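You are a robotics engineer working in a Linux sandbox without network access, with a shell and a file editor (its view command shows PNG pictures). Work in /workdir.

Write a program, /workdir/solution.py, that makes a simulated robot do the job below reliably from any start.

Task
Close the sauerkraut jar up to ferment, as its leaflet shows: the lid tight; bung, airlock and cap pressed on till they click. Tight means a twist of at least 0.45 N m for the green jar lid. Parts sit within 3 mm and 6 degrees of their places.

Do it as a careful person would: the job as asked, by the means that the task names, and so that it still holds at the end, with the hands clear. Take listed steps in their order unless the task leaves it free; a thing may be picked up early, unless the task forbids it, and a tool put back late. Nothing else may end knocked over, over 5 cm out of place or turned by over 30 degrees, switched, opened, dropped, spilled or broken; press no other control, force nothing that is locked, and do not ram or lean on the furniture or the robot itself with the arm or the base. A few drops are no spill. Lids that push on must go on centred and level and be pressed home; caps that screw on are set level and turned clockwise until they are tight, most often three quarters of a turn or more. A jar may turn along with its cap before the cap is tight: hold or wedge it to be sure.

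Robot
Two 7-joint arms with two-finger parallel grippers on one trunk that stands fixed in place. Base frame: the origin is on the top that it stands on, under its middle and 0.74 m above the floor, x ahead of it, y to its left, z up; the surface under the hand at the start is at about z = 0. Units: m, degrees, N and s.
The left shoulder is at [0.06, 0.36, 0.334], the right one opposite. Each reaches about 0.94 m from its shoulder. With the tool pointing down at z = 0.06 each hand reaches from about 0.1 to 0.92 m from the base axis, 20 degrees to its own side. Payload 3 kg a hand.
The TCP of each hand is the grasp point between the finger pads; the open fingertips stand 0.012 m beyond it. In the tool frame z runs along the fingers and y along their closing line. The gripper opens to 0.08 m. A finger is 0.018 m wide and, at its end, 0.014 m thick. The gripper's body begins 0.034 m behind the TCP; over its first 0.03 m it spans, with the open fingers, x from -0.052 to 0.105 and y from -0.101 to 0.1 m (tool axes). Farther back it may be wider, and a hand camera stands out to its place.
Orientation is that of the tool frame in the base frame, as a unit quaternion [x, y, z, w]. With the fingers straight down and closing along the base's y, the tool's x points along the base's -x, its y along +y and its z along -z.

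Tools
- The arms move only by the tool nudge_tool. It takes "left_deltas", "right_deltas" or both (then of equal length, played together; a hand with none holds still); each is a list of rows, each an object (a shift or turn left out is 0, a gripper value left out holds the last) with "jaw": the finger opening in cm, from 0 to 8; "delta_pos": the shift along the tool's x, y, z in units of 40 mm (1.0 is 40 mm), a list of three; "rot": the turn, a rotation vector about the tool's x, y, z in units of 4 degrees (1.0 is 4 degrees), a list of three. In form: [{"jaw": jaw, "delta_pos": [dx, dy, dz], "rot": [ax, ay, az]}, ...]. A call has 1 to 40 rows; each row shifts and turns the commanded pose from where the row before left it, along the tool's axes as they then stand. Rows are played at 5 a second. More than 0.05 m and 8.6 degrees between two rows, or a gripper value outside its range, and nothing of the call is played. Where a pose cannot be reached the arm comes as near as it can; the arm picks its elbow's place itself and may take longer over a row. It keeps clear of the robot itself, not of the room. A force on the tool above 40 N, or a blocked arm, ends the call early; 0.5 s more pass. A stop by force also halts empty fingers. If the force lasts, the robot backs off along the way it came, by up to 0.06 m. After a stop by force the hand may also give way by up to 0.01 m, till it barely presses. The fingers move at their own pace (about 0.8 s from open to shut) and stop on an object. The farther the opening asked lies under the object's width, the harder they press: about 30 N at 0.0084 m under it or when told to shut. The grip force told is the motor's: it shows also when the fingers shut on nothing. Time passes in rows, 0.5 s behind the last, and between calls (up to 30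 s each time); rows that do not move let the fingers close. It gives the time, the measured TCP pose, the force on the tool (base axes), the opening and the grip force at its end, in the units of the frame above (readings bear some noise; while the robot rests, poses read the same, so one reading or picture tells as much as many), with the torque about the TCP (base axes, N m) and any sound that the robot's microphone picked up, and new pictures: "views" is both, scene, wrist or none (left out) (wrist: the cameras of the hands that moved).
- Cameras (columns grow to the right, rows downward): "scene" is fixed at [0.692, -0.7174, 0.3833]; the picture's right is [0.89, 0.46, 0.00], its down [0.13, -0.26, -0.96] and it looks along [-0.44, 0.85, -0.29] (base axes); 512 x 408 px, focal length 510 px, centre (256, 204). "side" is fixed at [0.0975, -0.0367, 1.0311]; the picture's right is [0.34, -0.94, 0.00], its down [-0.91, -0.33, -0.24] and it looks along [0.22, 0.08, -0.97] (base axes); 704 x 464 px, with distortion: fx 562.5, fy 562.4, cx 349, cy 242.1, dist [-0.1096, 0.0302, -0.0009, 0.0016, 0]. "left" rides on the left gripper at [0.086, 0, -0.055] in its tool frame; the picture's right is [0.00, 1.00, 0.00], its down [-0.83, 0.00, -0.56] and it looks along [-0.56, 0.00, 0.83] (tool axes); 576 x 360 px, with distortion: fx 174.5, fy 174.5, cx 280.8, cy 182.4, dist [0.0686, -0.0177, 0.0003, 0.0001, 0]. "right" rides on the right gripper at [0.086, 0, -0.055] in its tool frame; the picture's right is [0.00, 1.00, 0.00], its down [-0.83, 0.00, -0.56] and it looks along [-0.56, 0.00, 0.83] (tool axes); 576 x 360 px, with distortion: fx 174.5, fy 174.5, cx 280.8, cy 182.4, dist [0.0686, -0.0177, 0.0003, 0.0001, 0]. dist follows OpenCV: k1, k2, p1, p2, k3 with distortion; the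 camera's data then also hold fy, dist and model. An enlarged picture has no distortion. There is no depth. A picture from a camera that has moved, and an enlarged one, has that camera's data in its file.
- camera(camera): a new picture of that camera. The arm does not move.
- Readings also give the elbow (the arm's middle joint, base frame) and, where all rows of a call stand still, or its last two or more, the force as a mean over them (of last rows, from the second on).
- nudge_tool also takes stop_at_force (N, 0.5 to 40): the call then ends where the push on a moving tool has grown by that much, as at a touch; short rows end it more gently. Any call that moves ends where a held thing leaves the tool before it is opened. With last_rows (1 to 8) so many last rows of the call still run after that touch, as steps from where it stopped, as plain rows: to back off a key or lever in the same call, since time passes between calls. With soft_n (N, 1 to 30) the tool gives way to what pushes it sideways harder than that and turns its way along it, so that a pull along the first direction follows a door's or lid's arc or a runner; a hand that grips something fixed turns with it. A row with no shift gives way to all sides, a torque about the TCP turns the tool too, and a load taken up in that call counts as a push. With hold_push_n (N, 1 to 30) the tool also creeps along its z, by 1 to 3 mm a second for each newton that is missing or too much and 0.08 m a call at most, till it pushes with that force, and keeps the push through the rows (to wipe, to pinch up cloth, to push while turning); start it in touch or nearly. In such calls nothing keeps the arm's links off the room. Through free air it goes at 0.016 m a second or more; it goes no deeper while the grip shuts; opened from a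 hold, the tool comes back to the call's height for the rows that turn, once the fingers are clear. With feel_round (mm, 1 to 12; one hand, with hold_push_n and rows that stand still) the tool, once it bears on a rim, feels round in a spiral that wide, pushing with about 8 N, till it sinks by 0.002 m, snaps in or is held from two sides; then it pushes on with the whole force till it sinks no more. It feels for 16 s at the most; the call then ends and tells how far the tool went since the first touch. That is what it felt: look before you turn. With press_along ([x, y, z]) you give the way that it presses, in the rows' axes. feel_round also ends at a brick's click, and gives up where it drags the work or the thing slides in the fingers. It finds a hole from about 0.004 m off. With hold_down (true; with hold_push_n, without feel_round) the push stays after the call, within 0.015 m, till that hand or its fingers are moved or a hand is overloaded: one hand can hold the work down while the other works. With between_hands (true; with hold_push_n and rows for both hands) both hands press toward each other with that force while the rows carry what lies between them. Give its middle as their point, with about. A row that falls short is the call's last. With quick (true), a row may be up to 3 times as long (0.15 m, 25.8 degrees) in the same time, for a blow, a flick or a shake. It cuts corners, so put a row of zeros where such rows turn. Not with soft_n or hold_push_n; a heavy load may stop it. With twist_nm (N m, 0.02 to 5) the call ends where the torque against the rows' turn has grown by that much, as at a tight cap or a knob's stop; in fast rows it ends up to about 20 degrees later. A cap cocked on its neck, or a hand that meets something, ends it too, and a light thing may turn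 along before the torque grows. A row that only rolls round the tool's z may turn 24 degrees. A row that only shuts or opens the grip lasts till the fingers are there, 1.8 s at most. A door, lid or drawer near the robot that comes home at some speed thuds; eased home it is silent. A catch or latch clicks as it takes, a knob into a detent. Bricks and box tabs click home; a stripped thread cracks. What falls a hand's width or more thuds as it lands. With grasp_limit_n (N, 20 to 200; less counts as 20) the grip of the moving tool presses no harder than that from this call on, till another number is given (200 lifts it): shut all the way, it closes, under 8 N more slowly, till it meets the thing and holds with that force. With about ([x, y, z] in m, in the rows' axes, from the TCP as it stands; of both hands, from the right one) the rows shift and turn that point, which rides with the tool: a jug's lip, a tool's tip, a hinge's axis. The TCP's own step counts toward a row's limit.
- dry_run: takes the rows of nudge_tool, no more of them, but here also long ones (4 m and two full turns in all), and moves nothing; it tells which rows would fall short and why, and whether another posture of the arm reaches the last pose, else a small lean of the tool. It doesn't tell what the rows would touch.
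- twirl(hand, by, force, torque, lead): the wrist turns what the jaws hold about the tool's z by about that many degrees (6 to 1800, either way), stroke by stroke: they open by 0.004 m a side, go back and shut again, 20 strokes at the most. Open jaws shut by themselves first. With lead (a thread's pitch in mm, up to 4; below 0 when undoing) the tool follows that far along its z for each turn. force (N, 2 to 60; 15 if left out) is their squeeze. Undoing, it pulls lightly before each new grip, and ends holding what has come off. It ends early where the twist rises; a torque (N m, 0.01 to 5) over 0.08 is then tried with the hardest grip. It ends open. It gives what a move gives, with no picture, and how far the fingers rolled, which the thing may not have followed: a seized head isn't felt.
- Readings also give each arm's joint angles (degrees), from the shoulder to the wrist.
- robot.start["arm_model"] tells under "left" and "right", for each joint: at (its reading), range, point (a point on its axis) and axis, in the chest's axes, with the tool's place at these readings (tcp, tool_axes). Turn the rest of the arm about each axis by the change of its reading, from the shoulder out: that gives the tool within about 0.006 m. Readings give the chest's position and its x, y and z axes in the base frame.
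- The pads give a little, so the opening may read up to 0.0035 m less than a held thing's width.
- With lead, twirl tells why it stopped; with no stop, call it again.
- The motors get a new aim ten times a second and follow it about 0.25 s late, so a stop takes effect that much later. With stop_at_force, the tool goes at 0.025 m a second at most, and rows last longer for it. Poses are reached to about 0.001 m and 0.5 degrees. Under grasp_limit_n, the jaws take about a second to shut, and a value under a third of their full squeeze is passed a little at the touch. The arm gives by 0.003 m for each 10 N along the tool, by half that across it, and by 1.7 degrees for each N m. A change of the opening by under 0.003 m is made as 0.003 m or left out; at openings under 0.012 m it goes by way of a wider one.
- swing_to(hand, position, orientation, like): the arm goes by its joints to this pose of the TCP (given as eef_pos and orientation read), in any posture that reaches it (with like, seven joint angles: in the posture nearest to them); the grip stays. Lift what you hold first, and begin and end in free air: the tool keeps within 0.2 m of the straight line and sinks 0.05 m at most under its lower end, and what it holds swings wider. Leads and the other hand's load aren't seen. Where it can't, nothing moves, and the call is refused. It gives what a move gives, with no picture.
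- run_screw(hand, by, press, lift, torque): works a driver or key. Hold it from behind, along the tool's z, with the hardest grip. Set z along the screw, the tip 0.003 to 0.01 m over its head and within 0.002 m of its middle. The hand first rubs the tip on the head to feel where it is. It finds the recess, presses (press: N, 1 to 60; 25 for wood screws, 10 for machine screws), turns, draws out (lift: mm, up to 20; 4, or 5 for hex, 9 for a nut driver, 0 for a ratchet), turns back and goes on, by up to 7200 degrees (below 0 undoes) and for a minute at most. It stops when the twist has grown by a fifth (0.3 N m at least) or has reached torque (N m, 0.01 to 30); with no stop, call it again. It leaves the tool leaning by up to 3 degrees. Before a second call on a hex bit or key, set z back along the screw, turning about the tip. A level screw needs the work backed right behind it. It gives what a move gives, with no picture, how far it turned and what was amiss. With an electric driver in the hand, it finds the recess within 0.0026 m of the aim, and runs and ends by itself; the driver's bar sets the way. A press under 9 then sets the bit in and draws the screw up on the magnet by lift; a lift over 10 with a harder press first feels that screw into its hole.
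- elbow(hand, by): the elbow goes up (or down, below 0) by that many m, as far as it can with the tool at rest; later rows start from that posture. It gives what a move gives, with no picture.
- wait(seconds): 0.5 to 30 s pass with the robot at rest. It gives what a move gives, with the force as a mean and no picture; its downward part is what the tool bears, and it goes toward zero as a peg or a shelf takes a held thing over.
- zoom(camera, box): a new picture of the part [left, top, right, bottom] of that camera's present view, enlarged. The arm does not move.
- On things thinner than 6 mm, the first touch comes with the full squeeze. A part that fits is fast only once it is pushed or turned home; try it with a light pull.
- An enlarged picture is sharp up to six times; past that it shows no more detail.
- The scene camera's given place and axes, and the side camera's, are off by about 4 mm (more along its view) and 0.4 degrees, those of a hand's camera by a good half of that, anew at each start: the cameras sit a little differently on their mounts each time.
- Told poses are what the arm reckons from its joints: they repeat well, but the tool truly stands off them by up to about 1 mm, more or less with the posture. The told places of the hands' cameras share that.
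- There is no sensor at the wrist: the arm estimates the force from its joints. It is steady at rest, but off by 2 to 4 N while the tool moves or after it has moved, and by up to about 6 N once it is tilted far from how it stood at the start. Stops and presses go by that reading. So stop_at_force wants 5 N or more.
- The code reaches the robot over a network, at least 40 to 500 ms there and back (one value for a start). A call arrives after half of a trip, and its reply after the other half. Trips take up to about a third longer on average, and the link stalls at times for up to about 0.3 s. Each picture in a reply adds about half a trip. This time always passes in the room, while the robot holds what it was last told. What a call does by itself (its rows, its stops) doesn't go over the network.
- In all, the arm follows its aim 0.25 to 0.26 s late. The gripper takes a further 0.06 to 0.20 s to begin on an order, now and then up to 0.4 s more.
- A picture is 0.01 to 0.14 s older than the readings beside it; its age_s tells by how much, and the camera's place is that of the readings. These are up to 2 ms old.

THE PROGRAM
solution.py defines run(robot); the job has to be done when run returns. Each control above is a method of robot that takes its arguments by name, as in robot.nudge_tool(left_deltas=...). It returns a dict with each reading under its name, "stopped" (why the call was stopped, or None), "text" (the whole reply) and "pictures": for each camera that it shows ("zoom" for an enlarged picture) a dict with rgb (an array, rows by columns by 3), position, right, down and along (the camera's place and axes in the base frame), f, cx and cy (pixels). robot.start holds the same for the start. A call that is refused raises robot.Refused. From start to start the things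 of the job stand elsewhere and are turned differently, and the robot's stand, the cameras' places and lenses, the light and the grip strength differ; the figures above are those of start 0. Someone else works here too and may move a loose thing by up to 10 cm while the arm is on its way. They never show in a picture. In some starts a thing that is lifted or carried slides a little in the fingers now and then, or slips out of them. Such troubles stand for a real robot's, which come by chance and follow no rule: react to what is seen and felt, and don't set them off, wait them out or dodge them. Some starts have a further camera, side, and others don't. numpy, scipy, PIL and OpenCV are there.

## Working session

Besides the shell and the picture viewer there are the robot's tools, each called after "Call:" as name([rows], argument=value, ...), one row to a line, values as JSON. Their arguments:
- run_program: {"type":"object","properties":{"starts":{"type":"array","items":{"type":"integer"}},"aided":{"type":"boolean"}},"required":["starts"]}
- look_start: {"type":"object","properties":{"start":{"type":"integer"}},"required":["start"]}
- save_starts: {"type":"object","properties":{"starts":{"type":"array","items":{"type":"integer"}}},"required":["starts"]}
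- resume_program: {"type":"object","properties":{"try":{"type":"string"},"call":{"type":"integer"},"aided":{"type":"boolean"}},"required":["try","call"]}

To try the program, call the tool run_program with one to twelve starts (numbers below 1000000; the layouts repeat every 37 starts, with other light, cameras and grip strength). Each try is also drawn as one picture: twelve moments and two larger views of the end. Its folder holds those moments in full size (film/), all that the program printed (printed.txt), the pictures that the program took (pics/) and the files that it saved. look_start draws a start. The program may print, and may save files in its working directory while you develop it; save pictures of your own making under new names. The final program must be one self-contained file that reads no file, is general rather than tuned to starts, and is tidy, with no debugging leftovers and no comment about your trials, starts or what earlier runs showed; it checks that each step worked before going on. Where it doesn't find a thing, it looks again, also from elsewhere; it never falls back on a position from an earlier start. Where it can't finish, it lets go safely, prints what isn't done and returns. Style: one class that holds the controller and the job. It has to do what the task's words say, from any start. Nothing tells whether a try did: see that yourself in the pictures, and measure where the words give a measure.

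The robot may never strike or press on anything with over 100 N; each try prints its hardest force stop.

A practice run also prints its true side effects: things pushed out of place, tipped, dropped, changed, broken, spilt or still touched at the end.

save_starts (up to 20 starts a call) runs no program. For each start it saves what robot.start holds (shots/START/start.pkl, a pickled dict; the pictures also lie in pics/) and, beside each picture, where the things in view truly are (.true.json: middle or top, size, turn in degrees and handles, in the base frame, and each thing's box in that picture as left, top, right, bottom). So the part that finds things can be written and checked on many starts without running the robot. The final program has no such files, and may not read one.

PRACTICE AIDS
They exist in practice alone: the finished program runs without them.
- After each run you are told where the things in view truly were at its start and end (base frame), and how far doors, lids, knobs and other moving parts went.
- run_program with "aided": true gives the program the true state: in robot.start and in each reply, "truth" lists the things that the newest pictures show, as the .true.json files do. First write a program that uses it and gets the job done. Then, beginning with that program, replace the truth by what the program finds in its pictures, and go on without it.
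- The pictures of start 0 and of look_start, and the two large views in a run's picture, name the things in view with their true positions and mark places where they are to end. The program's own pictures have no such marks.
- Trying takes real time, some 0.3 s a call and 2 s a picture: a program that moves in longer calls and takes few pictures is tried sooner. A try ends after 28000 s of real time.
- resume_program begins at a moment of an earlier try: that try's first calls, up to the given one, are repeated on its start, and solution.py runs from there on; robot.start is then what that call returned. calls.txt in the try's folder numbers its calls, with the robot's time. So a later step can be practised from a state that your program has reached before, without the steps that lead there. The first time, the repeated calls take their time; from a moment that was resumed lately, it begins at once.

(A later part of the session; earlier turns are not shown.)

```bash
cd /workdir && cp solution_clean7.py solution.py; for d in runs/161_*; do echo $d; sed -n '/INSIDE/,$p' $d/log.txt | grep -E '\* (INSIDE|left|draw|REOPEN|centre|TROUBLE|LAY)|Trouble|Error|FINAL|nudge' | cut -c1-200; done
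```

```text
runs/161_start195
[342 490] * INSIDE v59 [ 302. -108.] [ 0. -1.] [-1. -1.]
[359 516]    nudge_tool left {} stopped in row 2 (left hand): the force on the tool passed its limit a [] F [ 0.4 -0.2  0.8] T [-0.17, 0.24, -0.13] at [ 302.3 -108.   139.5]
[368 522] * left lid -1.0 14 jar 123 rel 71 [ 303. -108.] [-1. -1.] [-1. -1.]
[374 533]    nudge_tool left {'stop_at_force': 9} stopped in row 3 (left hand): the force on the tool changed by as much [] F [-0.5 -0.7  3.3] T [-0.12, -0.03, -0.06] at [ 303.2 -109.1  139.4]
[401 567]    nudge_tool left {} stopped in row 2 (left hand): the force on the tool passed its limit a [] F [-0.7  0.2  2.6] T [0.15, 0.07, 0.03] at [ 305.1 -107.3  139.5]
    raise self.Trouble('the jar is not where it was')
<run_path>.Fermenter.Trouble: the jar is not where it was
[416 589] FINAL guard [ 1  0 97] t0 weight [ 1  0 98] t0 seal [  0  -1 117] t0 lid [  0   0 123] t0 bung [  36 -100   22] t0 body [  61 -247   26] t89 bell [ 118 -128   27] t0 cap [ -15 -192   16] t0
runs/161_start257
[345 429] * INSIDE v62 [391. -30.] [1. 0.] [0. 0.]
[398 487] * left lid 2.3 300 jar -89 rel 269 [391. -31.] [1. 1.] [0. 1.]
[452 548] * left lid 6.7 540 jar -89 rel 329 [391. -31.] [1. 1.] [0. 0.]
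[477 582]    nudge_tool left {} stopped in row 2 (left hand): the force on the tool passed its limit a [] F [ 1.2 -1.7  0.1] T [0.39, 0.11, -0.11] at [392.3 -30.7 147.1]
[486 588] * left lid 5.8 540 jar -88 rel 244 [391. -31.] [1. 0.] [0. 0.]
[491 592] * INSIDE v69 [391. -31.] [1. 0.] [0. 0.]
[525 642] * INSIDE v76 [392. -31.] [1. 1.] [0. 0.]
[555 677] * INSIDE v83 [385. -30.] [-8.  1.] [-9.  0.]
[555 677] * LAY ANEW lid
[565 730]    nudge_tool right {'stop_at_force': 6} stopped in row 34 (right hand): the force on the tool changed by as mu [] F [ 1.4 -0.5  0.3] T [-0.1, -0.05, -0.07] at [ 480.6 -419.9   34.8]
[572 737] * centre weight [1.4 0.9 0.5] true [2. 1.] 0
[585 754] * centred weight [-0.2 -0.   0.7] true [0. 1.] 0
[586 754] * REOPEN None [382. -32.] [1. 1.] [0. 1.]
[587 754] FINAL guard [ 1  1 97] t0 weight [ 0  1 98] t0 seal [  1   1 117] t0 lid [  98 -388   19] t0 bung [-114  -94   13] t0 body [ -41 -149   27] t90 bell [  -4 -224   27] t0 cap [ -99 -201   12] 
runs/161_start279
[336 390] * INSIDE v56 [352.  57.] [-1. -1.] [-1. -1.]
[387 442] * left lid 2.8 303 jar -120 rel 227 [352.  57.] [-1. -1.] [-1. -1.]
[441 499] * left lid 6.4 540 jar -119 rel 287 [352.  56.] [-1.  0.] [-1.  0.]
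[493 555] * left lid 6.3 540 jar -119 rel 347 [352.  56.] [-1.  0.] [-1.  0.]
[498 559] * INSIDE v63 [352.  56.] [-1.  0.] [-1.  0.]
[528 592] * INSIDE v70 [352.  56.] [-1.  0.] [-1.  0.]
[558 624] * INSIDE v77 [346.  59.] [-11.   3.] [-12.   3.]
[558 624] * LAY ANEW lid
[577 684] * centre weight [ 8.3 -2.   0.8] true [ 8. -2.] 0
[581 691]    nudge_tool left {'stop_at_force': 5} stopped in row 14 (left hand): the force on the tool changed by as muc [] F [-0.1 -1.7  0.3] T [0.17, 0.05, 0.04] at [297.1  74.3 127.1]
[585 696] * draw [ 8.3 -2.   0. ] [341.  63.] [ 9. -2.] [ 8. -2.] -> [341.  63.] [ 5. -1.] [ 4. -1.]
[595 708]    nudge_tool left {'stop_at_force': 5} stopped in row 14 (left hand): the force on the tool changed by as muc [] F [-1.1 -1.9  0.9] T [0.25, -0.12, 0.05] at [296.9  74.9 127. ]
[599 712] * draw [ 4.5 -1.1  0. ] [341.  63.] [ 5. -1.] [ 4. -1.] -> [341.  63.] [1. 0.] [1. 0.]
[605 717] * centred weight [ 0.8 -0.1  0.7] true [1. 0.] 0
[606 717] * REOPEN None [341.  63.] [1. 0.] [1. 0.]
[607 717] FINAL guard [ 1  0 97] t0 weight [ 1  0 98] t0 seal [  1   0 117] t0 lid [119  37  19] t0 bung [  91 -250   22] t0 body [  23 -297   24] t101 bell [ -84 -161   10] t89 cap [  99 -128   12] t
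runs/161_start5
[381 590] * INSIDE v57 [340.  26.] [ 0. -1.] [ 0. -1.]
[398 620]    nudge_tool left {} stopped in row 2 (left hand): the force on the tool passed its limit a [] F [-0.3 -0.3  1. ] T [0.14, -0.04, -0.05] at [339.6  25.3 139.1]
[407 628] * left lid -1.6 25 jar -107 rel 209 [340.  26.] [-1. -1.] [-1. -1.]
[422 653]    nudge_tool left {} stopped in row 2 (left hand): the force on the tool passed its limit a [] F [-0.7 -0.6  1.2] T [0.2, -0.01, -0.05] at [340.1  26.2 139.4]
[431 661] * left lid -1.4 37 jar -107 rel 208 [340.  26.] [-1. -1.] [-1. -1.]
[446 686]    nudge_tool left {} stopped in row 2 (left hand): the force on the tool passed its limit a [] F [-0.3  1.3  5.4] T [0.11, 0.18, -0.06] at [340.   25.5 139. ]
[455 694] * left lid -1.5 49 jar -106 rel 209 [340.  26.] [-1. -1.] [-1. -1.]
[468 716]    nudge_tool left {} stopped in row 2 (left hand): the force on the tool passed its limit a [] F [-0.8  1.3  4.3] T [0.23, -0.2, 0.0] at [340.1  25.1 139.2]
[477 723] * left lid -2.1 61 jar -104 rel 209 [340.  26.] [-1. -1.] [-1. -1.]
[491 747]    nudge_tool left {} stopped in row 2 (left hand): the force on the tool passed its limit a [] F [0.  0.2 1.3] T [0.05, -0.03, -0.07] at [340.1  25.  139.6]
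[500 754] * left lid -2.2 85 jar -100 rel 208 [339.  25.] [-1. -1.] [-1. -1.]
[515 780]    nudge_tool left {} stopped in row 2 (left hand): the force on the tool passed its limit a [] F [0.4 0.  1.2] T [0.06, 0.01, -0.07] at [339.2  25.7 139.3]
[524 788] * left lid -2.3 97 jar -99 rel 208 [339.  25.] [-1. -1.] [-1. -1.]
    raise self.Trouble('the lid does not come off')
<run_path>.Fermenter.Trouble: the lid does not come off
[525 788] FINAL guard [-1 -1 97] t0 weight [-1 -1 98] t0 seal [  1   0 117] t0 lid [  0   0 123] t0 bung [ 103 -122   13] t0 body [ -62 -115   18] t90 bell [  83 -313   10] t89 cap [ -70 -262   14] t2
```

```bash
cd /workdir; ls; cmp solution.py solution_clean7.py && echo same; wc -l solution.py; diff -r src src_clean7 | head -200
```

```text
ba.pkl
ba.py
dev
edge.sh
fake.py
hang.sh
hh.py
lg
m.png
m2.png
mk.sh
mkres.py
mksnap.py
mont.py
null.py
ov.py
pics
pl.sh
plan.py
probe.py
r43_0.pkl
r43_1.pkl
rd.txt
rec.py
runs
shots
show.py
sm
solution.py
solution_clean1.py
solution_clean2.py
solution_clean3.py
solution_clean4.py
solution_clean5.py
solution_clean6.py
solution_clean7.py
src
src_clean4
src_clean5
src_clean6
src_clean7
src_old1
src_old10
src_old11
src_old2
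src_old3
src_old4
src_old5
src_old6
src_old7
src_old8
src_old9
stand.sh
start0
sw.pkl
t1.py
t10.py
t11.py
t12.py
t13.py
t14.py
t15.py
t16.py
t17.py
t18.py
t19.py
t2.py
t20.py
t21.py
t22.py
t23.py
t24.py
t25.py
t26.py
t27.py
t28.py
t29.py
t3.py
t30.py
t31.py
t32.py
t33.py
t34.py
t35.py
t36.py
t37.py
t38.py
t39.py
t4.py
t40.py
t41.py
t42.py
t43.py
t44.py
t45.py
t46.py
t47.py
t48.py
t5.py
t6.py
t7.py
t8.py
t9.py
tr.py
twist.sh
vis.py
wide.pkl
same
1679 solution.py
diff -r src/g_job.py src_clean7/g_job.py
359,360c359,360
<     def draw(self, hand, middle, off):
<         """Draws a part toward the middle with one fingertip on its top."""
---
>     def draw_bell(self, hand, middle, off):
>         """Draws the bell toward the middle of the tube that it hangs on, with one fingertip."""
373,375c373
<         """Brings a part that lies loose on its seat to the middle.
< 
<         Where the seal leaves the fingers too little room, the weight is drawn by the guard's stem."""
---
>         """Brings a part that lies loose on its seat to the middle."""
382,384c380
<                 self.draw(hand, middle, off)
<             elif 'seal' in self.stack and np.linalg.norm(off) > 0.0045:
<                 self.draw(hand, top_of('guard', self.seat('guard')), off)
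---
>                 self.draw_bell(hand, middle, off)
407c403
<     def over_lid(self, hand, stroke):
---
>     def over_lid(self, hand):
411c407
<         touch = self.poses['lid'][:3, 3] + LID_TOUCH * Z
---
>         touch, stroke = self.poses['lid'][:3, 3] + LID_TOUCH * Z, self.thread_left + 90
486c482
<             self.over_lid(hand, self.thread_left + 90)
---
>             self.over_lid(hand)
499,519d494
<     def unscrew(self, hand):
<         """Turns the lid back, and on for a whole stroke once it is near the top of its thread."""
<         for push in np.linspace(26, 30, 6):
<             nearly_off = self.off_seat('lid')[1] > 0.004
<             self.over_lid(hand, -360)
<             self.bear_on_lid(hand, 0.6 * push if nearly_off else push)
<             for _ in range(int(-self.roll_left(hand)[0] / 12)):
<                 self.thread_left = min(self.thread_left + 12, THREAD)
<                 if self.lean_on(hand, 0.6 * push if nearly_off else push, -12):
<                     break
<             if self.leave_lid(hand) > 0.0055 and nearly_off:
<                 return
<         raise self.Trouble('the lid does not come off')
< 
<     def look_inside(self, hand):
<         """Measures the guard's stem and the weight round it through the hole in the lid."""
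<         tip = top_of('guard', self.seat('guard'))
<         self.stand_back(hand, tip, 0.11, (90,), np.arange(0, 360, 20), (0,), self.stack)
<         view = self.picture(hand, tip, 0.014)
<         return view
< 
542,552d516
< 
<     def reopen(self):
<         """Takes the lid off again, and brings what has slid under it back to the middle."""
<         if 'lid' in self.stack:
<             self.unscrew(self.hand)
<             self.stack.remove('lid')
<         if self.load:
<             self.put_down()
<         elif self.off_seat('lid')[0] < 0.03:
<             self.lay_anew('lid')
<         self.add('weight')
```

```bash
cd /workdir; wc -l src/*; cat src/g_job.py
```

```text
   73 src/a_head.py
  128 src/b_arm.py
  177 src/c_shapes.py
  185 src/d_see.py
  312 src/e_move.py
  241 src/f_find.py
  599 src/g_job.py
 1715 total
    # ----- Taking a part -----

    def seat(self, name, above=0):
        step = STEPS[name]
        return self.poses[step.host] @ shift(Z * (step.seat + above))

    def off_seat(self, name):
        """How far a part is beside its seat and above it, and how much it leans."""
        pose = np.linalg.inv(self.seat(name)) @ self.placed()[name]
        return np.hypot(*pose[:2, 3]), pose[2, 3], angle_between(pose[:3, 2], Z)

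    def stack_top(self):
        return max(self.poses[name][2, 3] + SHAPES[name].height for name in self.stack)

    def clear_height(self, name):
        """How far over its seat a part just clears the jar and all that is on it."""
        return self.stack_top() + 0.004 - self.seat(name)[2, 3]

    def ways_to_hold(self, name, pose, grips, opening):
        """The tool poses of grips all round a part's axis, and what their lack of room costs."""
        heading = np.degrees(np.arctan2(pose[1, 2], pose[0, 2]))
        frame = shift(pose[:3, 3]) @ turn(Z, heading) @ turn(Y, angle_between(pose[:3, 2], Z))
        tools = frame @ SPINS @ grips[:, None]
        spheres = hand_spheres(opening)
        room = (tools[..., 2, :3] @ spheres[:, :3].T + tools[..., 2, 3:] - spheres[:, 3]).min(-1)
        free = (room > 0) & (tools[..., 2, 2] < 0.1)
        room[~free] = -1
        room[free] = self.hand_room(tools[free], opening, (name,))
        return tools, np.where(room > 0.0003, 0.002 / (np.abs(room) + 0.001), np.inf)

    def grip_options(self, name, pose, goal):
        """For each hold, tilt and hand, the grip that has most room at a pose and at a goal."""
        reach = {hand: 16 * np.sum((pose[:3, 3] - SHOULDER[hand]) ** 2) for hand in HANDS}
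        for width, grips, tilts, costs in grips_on(name):
            puts, put_costs = self.ways_to_hold(name, goal, grips, width + 0.005)
            put_costs = np.maximum(put_costs, self.ways_to_hold(name, goal, grips, width)[1])
            for play, extra in ((0.012, 0), (0.005, 0.7)):
                opening = min(width + play, 0.08)
                takes, take_costs = self.ways_to_hold(name, pose, grips, opening)
                totals = costs + extra + take_costs.min(1) + put_costs.min(1) / 3
                for tilt in np.unique(tilts[np.isfinite(totals)]):
                    best = np.where(tilts == tilt, totals, np.inf).argmin()
                    for hand in HANDS:
                        yield SimpleNamespace(
                            hand=hand, width=width, opening=opening,
                            rank=totals[best] + reach[hand], cost=costs[best] + extra + reach[hand],
                            takes=takes[best], take_costs=take_costs[best],
                            puts=puts[best], put_costs=put_costs[best] / 3)

    def choose_grip(self, name, pose, goal, rise):
        """The best grip with which a hand can take a part and bring it down to a goal, or None."""
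        choices = []
        for grip in sorted(self.grip_options(name, pose, goal), key=lambda option: option.rank):
            if len(choices) == 8 or any(choice.cost < grip.rank + 2 for choice in choices):
                break
            ways_in = np.stack([shift(0.07 * way_out(grip.takes)) @ grip.takes, grip.takes], 1)
            ways_down = shift([Z * rise, Z * 0]) @ grip.puts[:, None]
            try:
                taking, spin, grip.joints = self.best_posture(
                    grip.hand, ways_in, grip.take_costs, PARKED)
                putting, _, _ = self.best_posture(grip.hand, ways_down, grip.put_costs, PARKED)
            except self.Trouble:
                continue
            grip.cost += taking + putting
            grip.pose = np.linalg.inv(pose) @ grip.takes[spin]
            choices.append(grip)
        return min(choices, key=lambda choice: choice.cost, default=None)

    def seating_grip(self, name, pose):
        loose = STEPS[name].loose
        return self.choose_grip(name, pose, self.seat(name, loose),
                                self.clear_height(name) + 0.025 - loose)

    def take(self, name, grip, tries):
        """Looks at a part once more, grips it and lifts it, for so many tries at its seat."""
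        hand = grip.hand
        self.park(OTHER[hand])
        if self.hand_room(arm_frames(hand, grip.joints)[0, 7], 0.08) < 0.012:
            self.set_jaws(hand, grip.opening)
        self.swing(hand, grip.joints)
        pose = self.look_at(hand, name, [self.poses[name]], (3, 3, 2, 3, 3, 3))
        if pose is None:
            raise self.Trouble(f'the {name} is not where it was')
        self.note(name, pose)
        tool = pose @ grip.pose
        if self.hand_room(tool, grip.opening, (name,)) < -0.002:
            raise self.Trouble(f'there is no room for the fingers at the {name}')
        self.set_jaws(hand, grip.opening)
        self.glide(hand, shift(0.035 * way_out(tool)) @ tool, 0.004, stop_at_force=7)
        if self.glide(hand, tool, 0.004, stop_at_force=7):
            self.glide(hand, tool, 0.002, stop_at_force=7)
        if np.linalg.norm(self.tool(hand)[:3, 3] - tool[:3, 3]) > 0.003:
            raise self.Trouble(f'the fingers met something on their way to the {name}')
        self.set_jaws(hand, 0, STEPS[name].grip)
        if not self.holds(hand, grip.width):
            self.set_jaws(hand, grip.opening)
            raise self.Trouble(f'the fingers did not close on the {name}')
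        self.hand = hand
        self.load = SimpleNamespace(hand=hand, name=name, pose=np.linalg.inv(grip.pose),
                                    width=grip.width, tries_left=tries, sag=STEPS[name].sag)
        del self.poses[name]
        self.lift(hand, 0.07)

    def free_rests(self, name):
        """Poses at which a part can be let go just over open table, to stand or to lie.

        One that stands on its head need only be turned till it falls onto its side, and the seal
        till it falls flat."""
        shape, now = SHAPES[name], self.placed()[name]
        x, y = grid(np.arange(0.3, 0.53, 0.02), np.arange(-0.42, 0.47, 0.02))
        spots = np.c_[x, y, 0 * x + BOARD / 2]
        room = np.min([distance(SHAPES[other], local(pose, spots))
                       for other, pose in self.poses.items() if other != name], 0)
        merits = np.minimum(room, 0.11) - np.linalg.norm(spots - now[:3, 3], axis=1) / 8
        merits[room < shape.reach + 0.01] = -np.inf
        ways = list(SPINS[::3] @ turn(Y, 70 if name == 'seal' else 105 if now[2, 2] < -0.9 else 90))
        ways += [np.eye(4)] * int(shape.rests[0][0] < 1)
        for _ in range(3):
            spot = spots[merits.argmax()]
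            if np.isfinite(merits.max()):
                for pose in shift(spot) @ ways @ shift(-shape.middle):
                    yield shift(Z * (DROP - underside(name, pose))) @ pose
            merits[np.linalg.norm(spots - spot, axis=1) < 0.09] = -np.inf

    def lay_anew(self, name):
        """Lays a part elsewhere, so that it can be gripped the way that its seat needs."""
        plans = []
        for rest in self.free_rests(name):
            first = self.choose_grip(name, self.poses[name], rest, 0.05)
            second = first and self.seating_grip(name, shift(Z * -DROP) @ rest)
            if second:
                plans.append((first.cost + second.cost, first, rest))
        if not plans:
            return self.drag(name)
        plans.sort(key=lambda plan: plan[0])
        self.take(name, plans[0][1], 0)
        self.put_down([rest for _, _, rest in plans])

    def drag(self, name):
        """Draws a part out to where a grip gets at it, with the shut fingertips on its top."""
        shape, pose = SHAPES[name], self.poses[name]
        if self.choose_grip(name, pose, pose, 0.05):
            raise self.Trouble(f'the {name} cannot be brought to its seat')
        moves = shift(np.vstack(ring([0.02, 0.04], 0, 8)))
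        grips = [self.choose_grip(name, move @ pose, move @ pose, 0.05) for move in moves]
        if not any(grips):
            raise self.Trouble(f'the {name} cannot be gripped as it lies')
        best = np.argmin([grip.cost if grip else np.inf for grip in grips])
        hand, way = grips[best].hand, unit(moves[best, :3, 3])
        top = middle_of(name, pose) - 0.011 * way
        top[2] = carry(pose, ring(*shape.profile.T))[..., 2].max() + 0.012
        tools = shift(top) @ np.vstack(SPINS @ POINTING_DOWN @ turn(Y, [0, 15, -15])[:, None])
        room = self.hand_room(tools, 0, (name,))
        costs = np.where(room > 0.002, 0.01 / np.abs(room) + 90 * (1 + tools[:, 2, 2]), np.inf)
        self.park(OTHER[hand])
        self.set_jaws(hand, 0.004)
        _, index, joints = self.best_posture(hand, shift([Z * 0.05, Z * 0]) @ tools[:, None], costs)
        self.swing(hand, joints)
        self.glide(hand, shift(Z * 0.006) @ tools[index], 0.004, stop_at_force=7)
        self.glide(hand, shift(Z * -0.006) @ tools[index], 0.001, stop_at_force=5)
        self.glide(hand, shift(0.036 * way - 0.0015 * Z) @ self.tool(hand), 0.002, stop_at_force=15)
        self.poses[name] = shift(0.025 * way) @ pose
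        self.glide(hand, shift(Z * 0.006) @ self.tool(hand), 0.001)
        self.lift(hand, 0.05)
        self.set_jaws(hand, 0.08)

    def pick(self, name):
        for _ in range(4):
            self.inspect(name)
            grip = self.seating_grip(name, self.poses[name])
            if grip:
                if grip.pose[2, 0] > BLIND:
                    self.hover(grip.hand)
                    self.check_host(grip.hand, STEPS[name].host)
                return self.take(name, grip, 3)
            self.lay_anew(name)
        raise self.Trouble(f'the {name} does not stay as it is laid')

    # ----- Putting it on -----

    def holding(self, goal):
        """The tool pose, turned as little as can be, that puts the load's axis on a goal's."""
        tool = self.tool(self.load.hand)
        held = tool @ self.load.pose
        return shift(goal[:3, 3]) @ swivel(held[:3, 2], goal[:3, 2]) @ shift(-held[:3, 3]) @ tool

    def carry_over(self, goal, rise):
        """Brings the load to that far above a goal, in a posture from which it can go down.

        One that may swing down in the fingers travels higher, and is looked at before it sinks."""
        hand, name, sag = self.load.hand, self.load.name, self.load.sag
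        grip, opening = np.linalg.inv(self.load.pose), self.load.width + 0.005
        tools, costs = self.ways_to_hold(name, shift(Z * 0.004) @ goal, grip[None], opening)
        tracks = shift([Z * (rise + sag - 0.004), Z * -0.004]) @ tools[0, :, None]
        self.swing(hand, self.best_posture(hand, tracks, costs[0])[2])
        if sag:
            self.check_load()
            self.glide(hand, shift(Z * -sag) @ self.tool(hand), 0.005, stop_at_force=7)

    def check_load(self):
        """Measures how the part sits between the fingers; it may have slid or swung in them."""
        hand, name = self.load.hand, self.load.name
        tool = self.tool(hand)
        squash = (self.opening(hand) + 0.0013) / self.load.width if name == 'bung' else 1
        frame = tool @ np.diag([1, squash, 1, 1])
        drop, swing = grid(np.arange(0, 0.018, 0.0035), (0, -12, 12))
        slides = shift(np.outer(drop, -tool[2, :3] * [1, 0, 1])) @ turn(Y, swing)
        pose = self.look_at(hand, name, frame @ slides @ self.load.pose, (3, 1, 3, 2, 8, 2), 0.5)
        if pose is None:
            if self.load.sag:
                self.note_hanging()
            raise self.Trouble(f'the {name} does not sit right in the fingers')
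        self.load.pose = (np.linalg.inv(tool) @ pose @ np.linalg.inv(frame @ self.load.pose)
                          @ tool @ self.load.pose)

    def note_hanging(self):
        """Takes the load to have swung down about the fingertips, so that it is laid down next."""
        tips, swing = Z * 0.012, 90 * np.sign(self.load.pose[1, 3])
        self.load.pose = shift(tips) @ turn(X, swing) @ shift(-tips) @ self.load.pose
        self.load.sag = self.load.tries_left = 0

    def check_host(self, hand, host):
        """Measures the thing that a part goes on; looks for the jar if it has been moved."""
        lean = 2 if host == 'body' else 0.3
        pose = self.look_at(hand, host, [self.poses[host]], (5, 5, 1.5, lean, lean, lean))
        if pose is None:
            self.shunned[hand].append(self.joints(hand))
            self.find_again([other for other in self.stack if SHAPES[other].radius > 0.03][-1])
            raise self.Trouble('the jar is not where it was')
        self.note(host, pose)

    def set_on(self, name):
        """Lines the load up over its seat, lowers it and lets it go.

        A push fit is lowered till it rests on its seat. Any other part is let go a hair above,
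        since a bump would make what lies in the jar slide."""
        hand, step, clear = self.load.hand, STEPS[name], self.clear_height(name)
        lowest = -0.004 if step.press_jaws else step.loose + 0.0018
        self.carry_over(self.seat(name, step.loose), clear + 0.025 - step.loose)
        for offset in [0 * X, 0 * X, *ring(0.0013, 0, 4)[:, 0]]:
            self.check_load()
            if np.linalg.inv(self.load.pose)[2, 0] < BLIND + 0.1:
                self.check_host(hand, step.host)
            for _ in range(2):
                if self.glide(hand, self.holding(shift(offset) @ self.seat(name, clear)), 0.004,
                              stop_at_force=7) and self.off_seat(name)[1] > clear + 0.002:
                    raise self.Trouble(f'the {name} met something over the jar')
            touched = self.glide(hand, self.holding(shift(offset) @ self.seat(name, lowest)),
                                 0.0018, stop_at_force=6)
            if step.press_jaws and not touched:
                raise self.Trouble(f'the {name} finds no seat')
            if not touched or self.off_seat(name)[1] < step.loose + 0.0028:
                self.stack.append(name)
                return self.let_go()
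            self.glide(hand, self.holding(self.seat(name, clear + 0.025)), 0.006)
        raise self.Trouble(f'the {name} does not go down to its seat')

    def put_down(self, rests=None):
        """Lays the load on the table, at the first of the rests that the arm can bring it to."""
        hand, name = self.load.hand, self.load.name
        held = self.placed()[name]
        for rest in rests or sorted(self.free_rests(name),
                                    key=lambda rest: angle_between(rest[:3, 2], held[:3, 2])):
            try:
                self.carry_over(rest, 0.05)
            except self.Trouble:
                if not self.load or self.reading['stopped']:
                    raise
                continue
            tool = self.holding(rest)
            depth = min(DROP + 0.002, self.hand_room(tool, self.load.width + 0.007) - 0.001)
            self.glide(hand, shift(Z * -depth) @ tool, 0.002, stop_at_force=6)
< truncated lines 281-284 >
... raise self.Trouble(f'there is no place to lay the {name} down')

    def let_go(self):
        hand, name = self.load.hand, self.load.name
        self.poses[name], width = self.placed()[name], self.load.width
        self.load = None
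        self.set_jaws(hand, width + 0.007)
        self.lift(hand, 0.06)
        self.set_jaws(hand, 0.08)

    # ----- Pressing it home -----

    def upright(self, hand, point):
        """The tool pose at a point, pointing down and rolled as it is now."""
        tool = self.tool(hand)
        return shift(point) @ swivel(tool[:3, 2], -Z) @ shift(-tool[:3, 3]) @ tool

    def posture_over(self, hand, point):
        """A posture, with the hand pointing down, from which it can come down to a point."""
        tracks = shift([point + Z * 0.055, point]) @ (SPINS @ POINTING_DOWN)[:, None]
        return self.best_posture(hand, tracks, np.zeros(len(tracks)))[2]

    def hover(self, hand):
        """Brings a hand, pointing down, over the jar and all that is on it."""
        top, tool = np.array([*self.poses['jar'][:2, 3], self.stack_top()]), self.tool(hand)
        if tool[2, 2] < -0.99 and np.linalg.norm(tool[:3, 3] - top - Z * 0.055) < 0.05:
            self.glide(hand, self.upright(hand, top + Z * 0.055))
        else:
            self.park(OTHER[hand])
            self.swing(hand, self.posture_over(hand, top))

    def seen_on_seat(self, hand, name):
        """Measures a part on the jar and its host, if need be from several sides."""
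        self.hover(hand)
        roll = 60 * np.sign(self.roll_left(hand).sum())
        base = 'lid' if 'bung' in self.stack else 'jar'
        for _ in range(3):
            self.check_host(hand, STEPS[name].host if name == 'bell' else base)
            guesses = [self.seat(name, above) for above in (0, STEPS[name].loose)]
            slack = (4, 4, 0.5, 4, 4, 4) if name == 'bell' else (3, 3, 3, 4, 4, 4)
            pose = self.look_at(hand, name, guesses + [self.poses[name]], slack)
            if pose is not None:
                self.poses[name] = pose
                return True
            self.roll(hand, roll)
        return False

    def sits_well(self, hand, name):
        """Whether a part that has been set on is where it has to be, or can be pressed there."""
        if not self.seen_on_seat(hand, name):
            return False
        beside, above, lean = self.off_seat(name)
        if name == 'bell':
            return above < 0.005
        if STEPS[name].press_jaws:
            return beside < 0.004 and lean < 15 and above < STEPS[name].loose + 0.004
        if name == 'lid':
            return beside < 0.0025 and lean < 6 and above < 0.01
        return beside < 0.012 and lean < 5 and above < 0.003

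    def press(self, hand, name):
        """Presses a part home with both fingertips on its top."""
        top = top_of(name, self.poses[name]) + 0.012 * Z
        self.set_jaws(hand, STEPS[name].press_jaws)
        self.glide(hand, self.upright(hand, top + 0.004 * Z), 0.008, stop_at_force=8)
        self.glide(hand, self.upright(hand, top - 0.003 * Z), 0.001)
        self.bear_on(hand, 27 if name == 'seal' else 35)
        foot = self.tool(hand)[2, 3] - 0.012 - SHAPES[name].height
        self.lift_off(hand)
        if not self.clicked and (name != 'seal' or foot > self.seat(name)[2, 3] + 0.002):
            raise self.Trouble(f'the {name} does not go home')

    def shove(self, hand, name, middle, off):
        """Shoves a part in the jar to the middle by closing the fingers loosely round it."""
        width, (x, y, _) = STEPS[name].holds[0, 1], off @ self.tool(hand)[:3, :3]
        roll, (back, ahead) = np.degrees(np.arctan2(y, x)) % 180 - 90, self.roll_left(hand)
        self.roll(hand, roll + 180 * (roll < back) - 180 * (roll > ahead))
        self.set_jaws(hand, width + 0.005 + 2 * max(np.linalg.norm(off), 0.003))
        for height in (0.025, 0.003, 0.003):
            self.glide(hand, self.upright(hand, middle + height * Z), 0.004, stop_at_force=7)
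        self.set_jaws(hand, width + 0.0004)
        self.set_jaws(hand, width + 0.008)

    def draw(self, hand, middle, off):
        """Draws a part toward the middle with one fingertip on its top."""
        off = off * min(1, 0.004 / np.linalg.norm(off))
        fingertip = self.tool(hand)[:3, :3] @ [0, self.opening(hand) / 2 + 0.007, 0.012]
        touch = middle + off / 2 - fingertip
        self.glide(hand, self.upright(hand, touch + 0.03 * Z))
        self.glide(hand, self.upright(hand, touch + 0.014 * Z), 0.004, stop_at_force=7)
        self.glide(hand, self.upright(hand, touch - 0.002 * Z), 0.0012, stop_at_force=5)
        if self.tool(hand)[2, 3] < touch[2] + 0.003:
            self.glide(hand, shift(Z * -0.001) @ self.tool(hand))
            self.glide(hand, shift(-off) @ self.tool(hand), 0.001)
        self.glide(hand, shift(Z * 0.015) @ self.tool(hand), 0.002)

    def centre(self, hand, name):
        """Brings a part that lies loose on its seat to the middle.

        Where the seal leaves the fingers too little room, the weight is drawn by the guard's stem."""
        for limit in np.linspace(0.0018 if name == 'bell' else 0.0012, 0.0026, 5):
            middle = top_of(name, self.seat(name))
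            off = (top_of(name, self.poses[name]) - middle) * [1, 1, 0]
            if np.linalg.norm(off) < limit:
                return
            if name == 'bell':
                self.draw(hand, middle, off)
            elif 'seal' in self.stack and np.linalg.norm(off) > 0.0045:
                self.draw(hand, top_of('guard', self.seat('guard')), off)
            else:
                self.shove(hand, name, middle, off)
            self.lift(hand, 0.04)
            self.set_jaws(hand, 0.08)
            if not self.seen_on_seat(hand, name):
                break
        raise self.Trouble(f'the {name} does not stay in the middle')

    # ----- The lid -----

    def roll(self, hand, degrees, lead=0):
        """Rolls the tool about its z, going down by lead a turn; tells how far it rolled."""
        halfway, count = self.tool(hand) @ turn(Z, degrees / 2), int(abs(degrees) / 12) + 1
        step = degrees / count
        row = {'rot': [0, 0, step / 4], 'delta_pos': [0, 0, lead * step / 360 / 0.04]}
        self.play(hand, [row] * count)
        return degrees / 2 + turn_of(np.linalg.inv(halfway) @ self.tool(hand))[2]

    def roll_left(self, hand):
        """How far the wrist can still turn counter-clockwise and clockwise."""
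        return np.sort((ROLL_RANGE - self.joints(hand)[6]) * JOINT_SIGN[hand][6])

    def over_lid(self, hand, stroke):
        """Brings the open fingers over the lid, with the wrist turned back for a stroke.

        The arm takes up a fresh posture each time, since the elbow wanders as the wrist rolls."""
        touch = self.poses['lid'][:3, 3] + LID_TOUCH * Z
        joints = self.posture_over(hand, touch + 0.005 * Z)
        joints[6] = np.clip(EASY_POSTURE[6] - JOINT_SIGN[hand][6] * stroke / 2, *ROLL_RANGE)
        self.swing(hand, joints)
        self.set_jaws(hand, LID_JAWS)
        self.glide(hand, self.upright(hand, touch + 0.025 * Z))

    def idle_twist(self, hand):
        """The twist that the arm reads in this posture as it rolls with nothing in its hand."""
        twists = []
        for _ in range(8):
            self.roll(hand, 0.8)
            twists.append(self.twist(hand))
        return np.mean(twists[2:])

    def bear_on_lid(self, hand, push):
        """Stands both fingertips on the lid, near its rim, and pushes down to turn it by friction.

        Shutting them on its knob would jolt the jar and make what lies in it slide. The push
        also keeps the jar from rocking, and from turning along on the table."""
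        touch = self.poses['lid'][:3, 3] + LID_TOUCH * Z
        self.glide(hand, self.upright(hand, touch + 0.003 * Z), 0.004, stop_at_force=7)
        self.glide(hand, self.upright(hand, touch), 0.001, stop_at_force=9)
        self.bear_on(hand, push)
        if abs(self.tool(hand)[2, 3] - touch[2]) > 0.005:
            raise self.Trouble('the fingertips do not stand on the lid')

    def leave_lid(self, hand):
        """Takes the hand off the lid and looks how high it stands."""
        self.poses['lid'] = self.seat('lid', PITCH * self.thread_left / 360)
        self.lift_off(hand)
        if not self.seen_on_seat(hand, 'lid'):
            raise self.Trouble('the lid is not on the jar')
        return self.off_seat('lid')[1]

    def run_down(self, hand, push):
        """Turns the lid down its thread as far as the wrist goes, giving way between rolls.

        Where it may drag on the seal, small steps under the full push keep the jar still."""
        self.bear_on_lid(hand, push if self.thread_left < SEAL_DRAG else 0.6 * push)
        for _ in range(50):
            stroke = min(self.thread_left, self.roll_left(hand)[1], 35)
            if stroke < 4:
                return
            if self.thread_left < SEAL_DRAG:
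                self.thread_left -= 6
                stopped = self.lean_on(hand, push, 6)
            else:
                self.thread_left -= self.roll(hand, stroke, PITCH)
                stopped = self.reading['stopped'] or self.lean_on(hand, 0.6 * push)
            if stopped:
                return

    def twist_tight(self, hand, push):
        """Turns the lid on in small steps; tells whether the twist is enough.

        Single readings of the twist are rough, so the fewer there are, the more their mean has
        to pass what is needed."""
        idle, twists = self.idle_twist(hand), []
        self.bear_on_lid(hand, push)
        for _ in range(40):
            if self.roll_left(hand)[1] < -4 or self.lean_on(hand, push, 0.8 if twists else 2):
                break
            twists.append(self.twist(hand) - idle)
            if np.mean(twists[-3:]) < TIGHT / 2:
                twists = []
            if any(np.mean(twists[-count:]) > TIGHT + 0.3 / np.sqrt(count)
                   for count in range(3, len(twists) + 1)):
                return True
            if len(twists) == 16:
                return np.mean(twists[4:]) > TIGHT
        return False

    def screw_on(self, hand):
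        for push in np.linspace(24, 29, 8):
            self.over_lid(hand, self.thread_left + 90)
            tight = False
            if self.thread_left > 10:
                self.run_down(hand, push)
            else:
                tight = self.twist_tight(hand, push)
            height = self.leave_lid(hand)
            if tight and height < 0.002:
                return
            self.thread_left = np.clip(self.thread_left, *np.maximum(
                (height + np.array([-0.002, 0.003])) / PITCH * 360, 0))
        raise self.Trouble('the lid does not get tight')

    def unscrew(self, hand):
        """Turns the lid back, and on for a whole stroke once it is near the top of its thread."""
        for push in np.linspace(26, 30, 6):
            nearly_off = self.off_seat('lid')[1] > 0.004
            self.over_lid(hand, -360)
            self.bear_on_lid(hand, 0.6 * push if nearly_off else push)
            for _ in range(int(-self.roll_left(hand)[0] / 12)):
                self.thread_left = min(self.thread_left + 12, THREAD)
                if self.lean_on(hand, 0.6 * push if nearly_off else push, -12):
                    break
            if self.leave_lid(hand) > 0.0055 and nearly_off:
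                return
        raise self.Trouble('the lid does not come off')

    def look_inside(self, hand):
        """Measures the guard's stem and the weight round it through the hole in the lid."""
        tip = top_of('guard', self.seat('guard'))
        self.stand_back(hand, tip, 0.11, (90,), np.arange(0, 360, 20), (0,), self.stack)
        view = self.picture(hand, tip, 0.014)
        return view

    # ----- The job -----

    def add(self, name):
        """Does what is still to do for a part, whether it is loose, in the hand or on its seat."""
        if name not in self.stack:
            if self.load and not self.load.tries_left:
                self.put_down()
            if not self.load:
                self.pick(name)
            self.load.tries_left -= 1
            self.clicked, self.thread_left = False, THREAD
            self.set_on(name)
        if not self.sits_well(self.hand, name) and not self.clicked and self.thread_left >= THREAD:
            self.stack.remove(name)
            raise self.Trouble(f'the {name} does not sit right')
        if name == 'lid':
            self.screw_on(self.hand)
        elif STEPS[name].press_jaws:
            self.press(self.hand, name)
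        else:
            self.centre(self.hand, name)
        self.poses[name] = shift(self.seat(name)[:3, 3])

    def reopen(self):
        """Takes the lid off again, and brings what has slid under it back to the middle."""
        if 'lid' in self.stack:
            self.unscrew(self.hand)
            self.stack.remove('lid')
        if self.load:
            self.put_down()
        elif self.off_seat('lid')[0] < 0.03:
            self.lay_anew('lid')
        self.add('weight')

    def back_off(self):
        """After a mishap: lets go of all but the load, and lifts the hands clear."""
        for hand in HANDS:
            empty = not self.load or self.load.hand != hand
            self.shunned[hand].append(self.joints(hand))
            if empty and self.reading[f'{hand}_grip_force'] > 3:
                self.set_jaws(hand, self.opening(hand) + 0.008)
            if self.travel_room(hand, self.joints(hand)).min() < 0.015:
                self.lift(hand, 0.07)
            if empty and self.opening(hand) < 0.075:
                self.set_jaws(hand, 0.08)

    def persist(self, tries, action, *arguments):
        """Tries an action several times; gives None once it has worked, else what went wrong."""
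        self.shunned, mishap = {hand: [] for hand in HANDS}, None
        for _ in range(tries):
            try:
                if mishap:
                    self.back_off()
                return action(*arguments)
            except (self.Trouble, self.robot.Refused, ValueError, cv2.error) as trouble:
                mishap = trouble
        return mishap

    def withdraw(self):
        """Lays down what is still held and takes both hands away."""
        if self.load:
            self.put_down()
        for hand in HANDS:
            self.park(hand)

    def run(self):
        to_do = list(STEPS)
        mishap = self.persist(2, self.survey)
        while to_do and not mishap:
            mishap = self.persist(12, self.add, to_do[0])
            to_do = to_do[not mishap:]
        if mishap:
            print(f'Not done: {", ".join(to_do)}; {mishap}.')
            self.persist(2, self.back_off)
        if self.persist(4, self.withdraw):
            print('The hands could not be taken away.')


def run(robot):
    Fermenter(robot).run()
```

```bash
cd /workdir; cat src/a_head.py; cat dev/peek.py; cat mk.sh; cat lg
```

```text
"""Closes a sauerkraut jar up to ferment, in the order that its leaflet shows.

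The things are found with the hand cameras, by fitting their known shapes to the edges in the
pictures. Grips and arm postures are chosen against a model of all that stands on the table.
Poses are 4 x 4 matrices in the base frame; a part's z axis points up when it is in its place.
Lengths are in metres, except in the tables of shapes (mm); angles are in degrees.
"""
from types import SimpleNamespace

import cv2
import numpy as np
from scipy.sparse.csgraph import dijkstra
from scipy.spatial import ConvexHull
from scipy.spatial.distance import cdist
from scipy.spatial.transform import Rotation

X, Y, Z = np.eye(3)


def unit(vector):
    return vector / (np.linalg.norm(vector, axis=-1, keepdims=True) + 1e-12)


def shift(offset):
    """The pose, or stack of poses, that shifts by offset."""
    offset = np.asarray(offset, float)
    pose = np.tile(np.eye(4), offset.shape[:-1] + (1, 1))
    pose[..., :3, 3] = offset
    return pose


def turn(axis, degrees):
    """The pose, or stack of poses, that turns about axis."""
    vector = np.radians(np.asarray(degrees, float))[..., None] * axis
    pose = shift(np.zeros_like(vector))
    pose[..., :3, :3] = Rotation.from_rotvec(vector.reshape(-1, 3)).as_matrix().reshape(
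        vector.shape + (3,))
    return pose


def turn_of(pose):
    """A pose's rotation vector in degrees."""
    return Rotation.from_matrix(pose[..., :3, :3]).as_rotvec(degrees=True)


def angle_between(first, second):
    return np.degrees(np.arccos(np.clip((unit(first) * unit(second)).sum(-1), -1, 1)))


def swivel(first, second):
    """The smallest turn that takes one direction to another."""
    return turn(unit(np.cross(first, second) + 1e-9 * X), angle_between(first, second))


def carry(pose, points):
    """Points given in a pose's frame, in the frame that the pose is given in."""
    return points @ np.swapaxes(pose[..., :3, :3], -1, -2) + pose[..., None, :3, 3]


def local(pose, points):
    return (points - pose[:3, 3]) @ np.linalg.inv(pose[:3, :3]).T


def grid(*values):
    """All combinations of the values, as one flat array for each."""
    return [column.ravel() for column in np.meshgrid(*values, indexing='ij')]


def beads(start, end, count):
    """A row of spheres (x, y, z, radius) in mm."""
    return list(np.linspace(start, end, count))


def rel(s):
    s.robot.camera(camera='scene'); t=s.robot.truth; j=np.array(t[NAMES['jar']]['centre']); return [np.round(j*1000)[:2]]+[np.round((np.array(t[NAMES[k]]['centre'])-j)[:2]*1000) for k in ('guard','weight')]
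def peek(s):
    s.robot.camera(camera='scene'); v=s.look_inside(s.hand); s.log('* INSIDE v%d'%v.n,*rel(s))
_dr=Dev.draw
def _draw(s,hand,m,off):
    a=rel(s); _dr(s,hand,m,off); s.log('* draw',off*1000,*a,'->',*rel(s))
Dev.draw=_draw
_ll=Dev.leave_lid
def _leave(s,hand):
    h=_ll(s,hand); s.log('* left lid %.1f'%(h*1000),round(s.thread_left),s.yaws(),*rel(s)); return h
Dev.leave_lid=_leave
def MAIN(s):
    s.persist(2,s.survey)
    for n in ('guard','weight','seal','lid'): s.persist(12,s.add,n)
    s.snap('closed'); peek(s)
    s.unscrew(s.hand); peek(s); s.stack.remove('lid')
    for _ in range(2):
        s.pick('lid'); s.set_on('lid'); s.seen_on_seat(s.hand,'lid'); peek(s); s.stack.remove('lid')
    s.snap('reopen'); s.log('* REOPEN',s.persist(4,s.reopen),*rel(s))
#!/bin/bash
# mk.sh [extra dev files]: builds solution.py
cd /workdir; cat src/[a-z]_*.py "$@" > solution.py; python -c "import ast;ast.parse(open('solution.py').read())"
#!/bin/bash
# lg [run prefix] : prints a log compactly
d=$(ls -d /workdir/runs/${1:-}* | tail -1); [ -d /workdir/runs/$1 ] && d=/workdir/runs/$1; echo $d; grep -v ' search ' $d/log.txt | sed 's/nudge_tool//; s/.press_along[^]]*]//; s/ hand): the force on the tool changed.*mu[ch ]* / F /; s/(left\|(right//; s/ \[\] / /' | cut -c1-${2:-250}
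```

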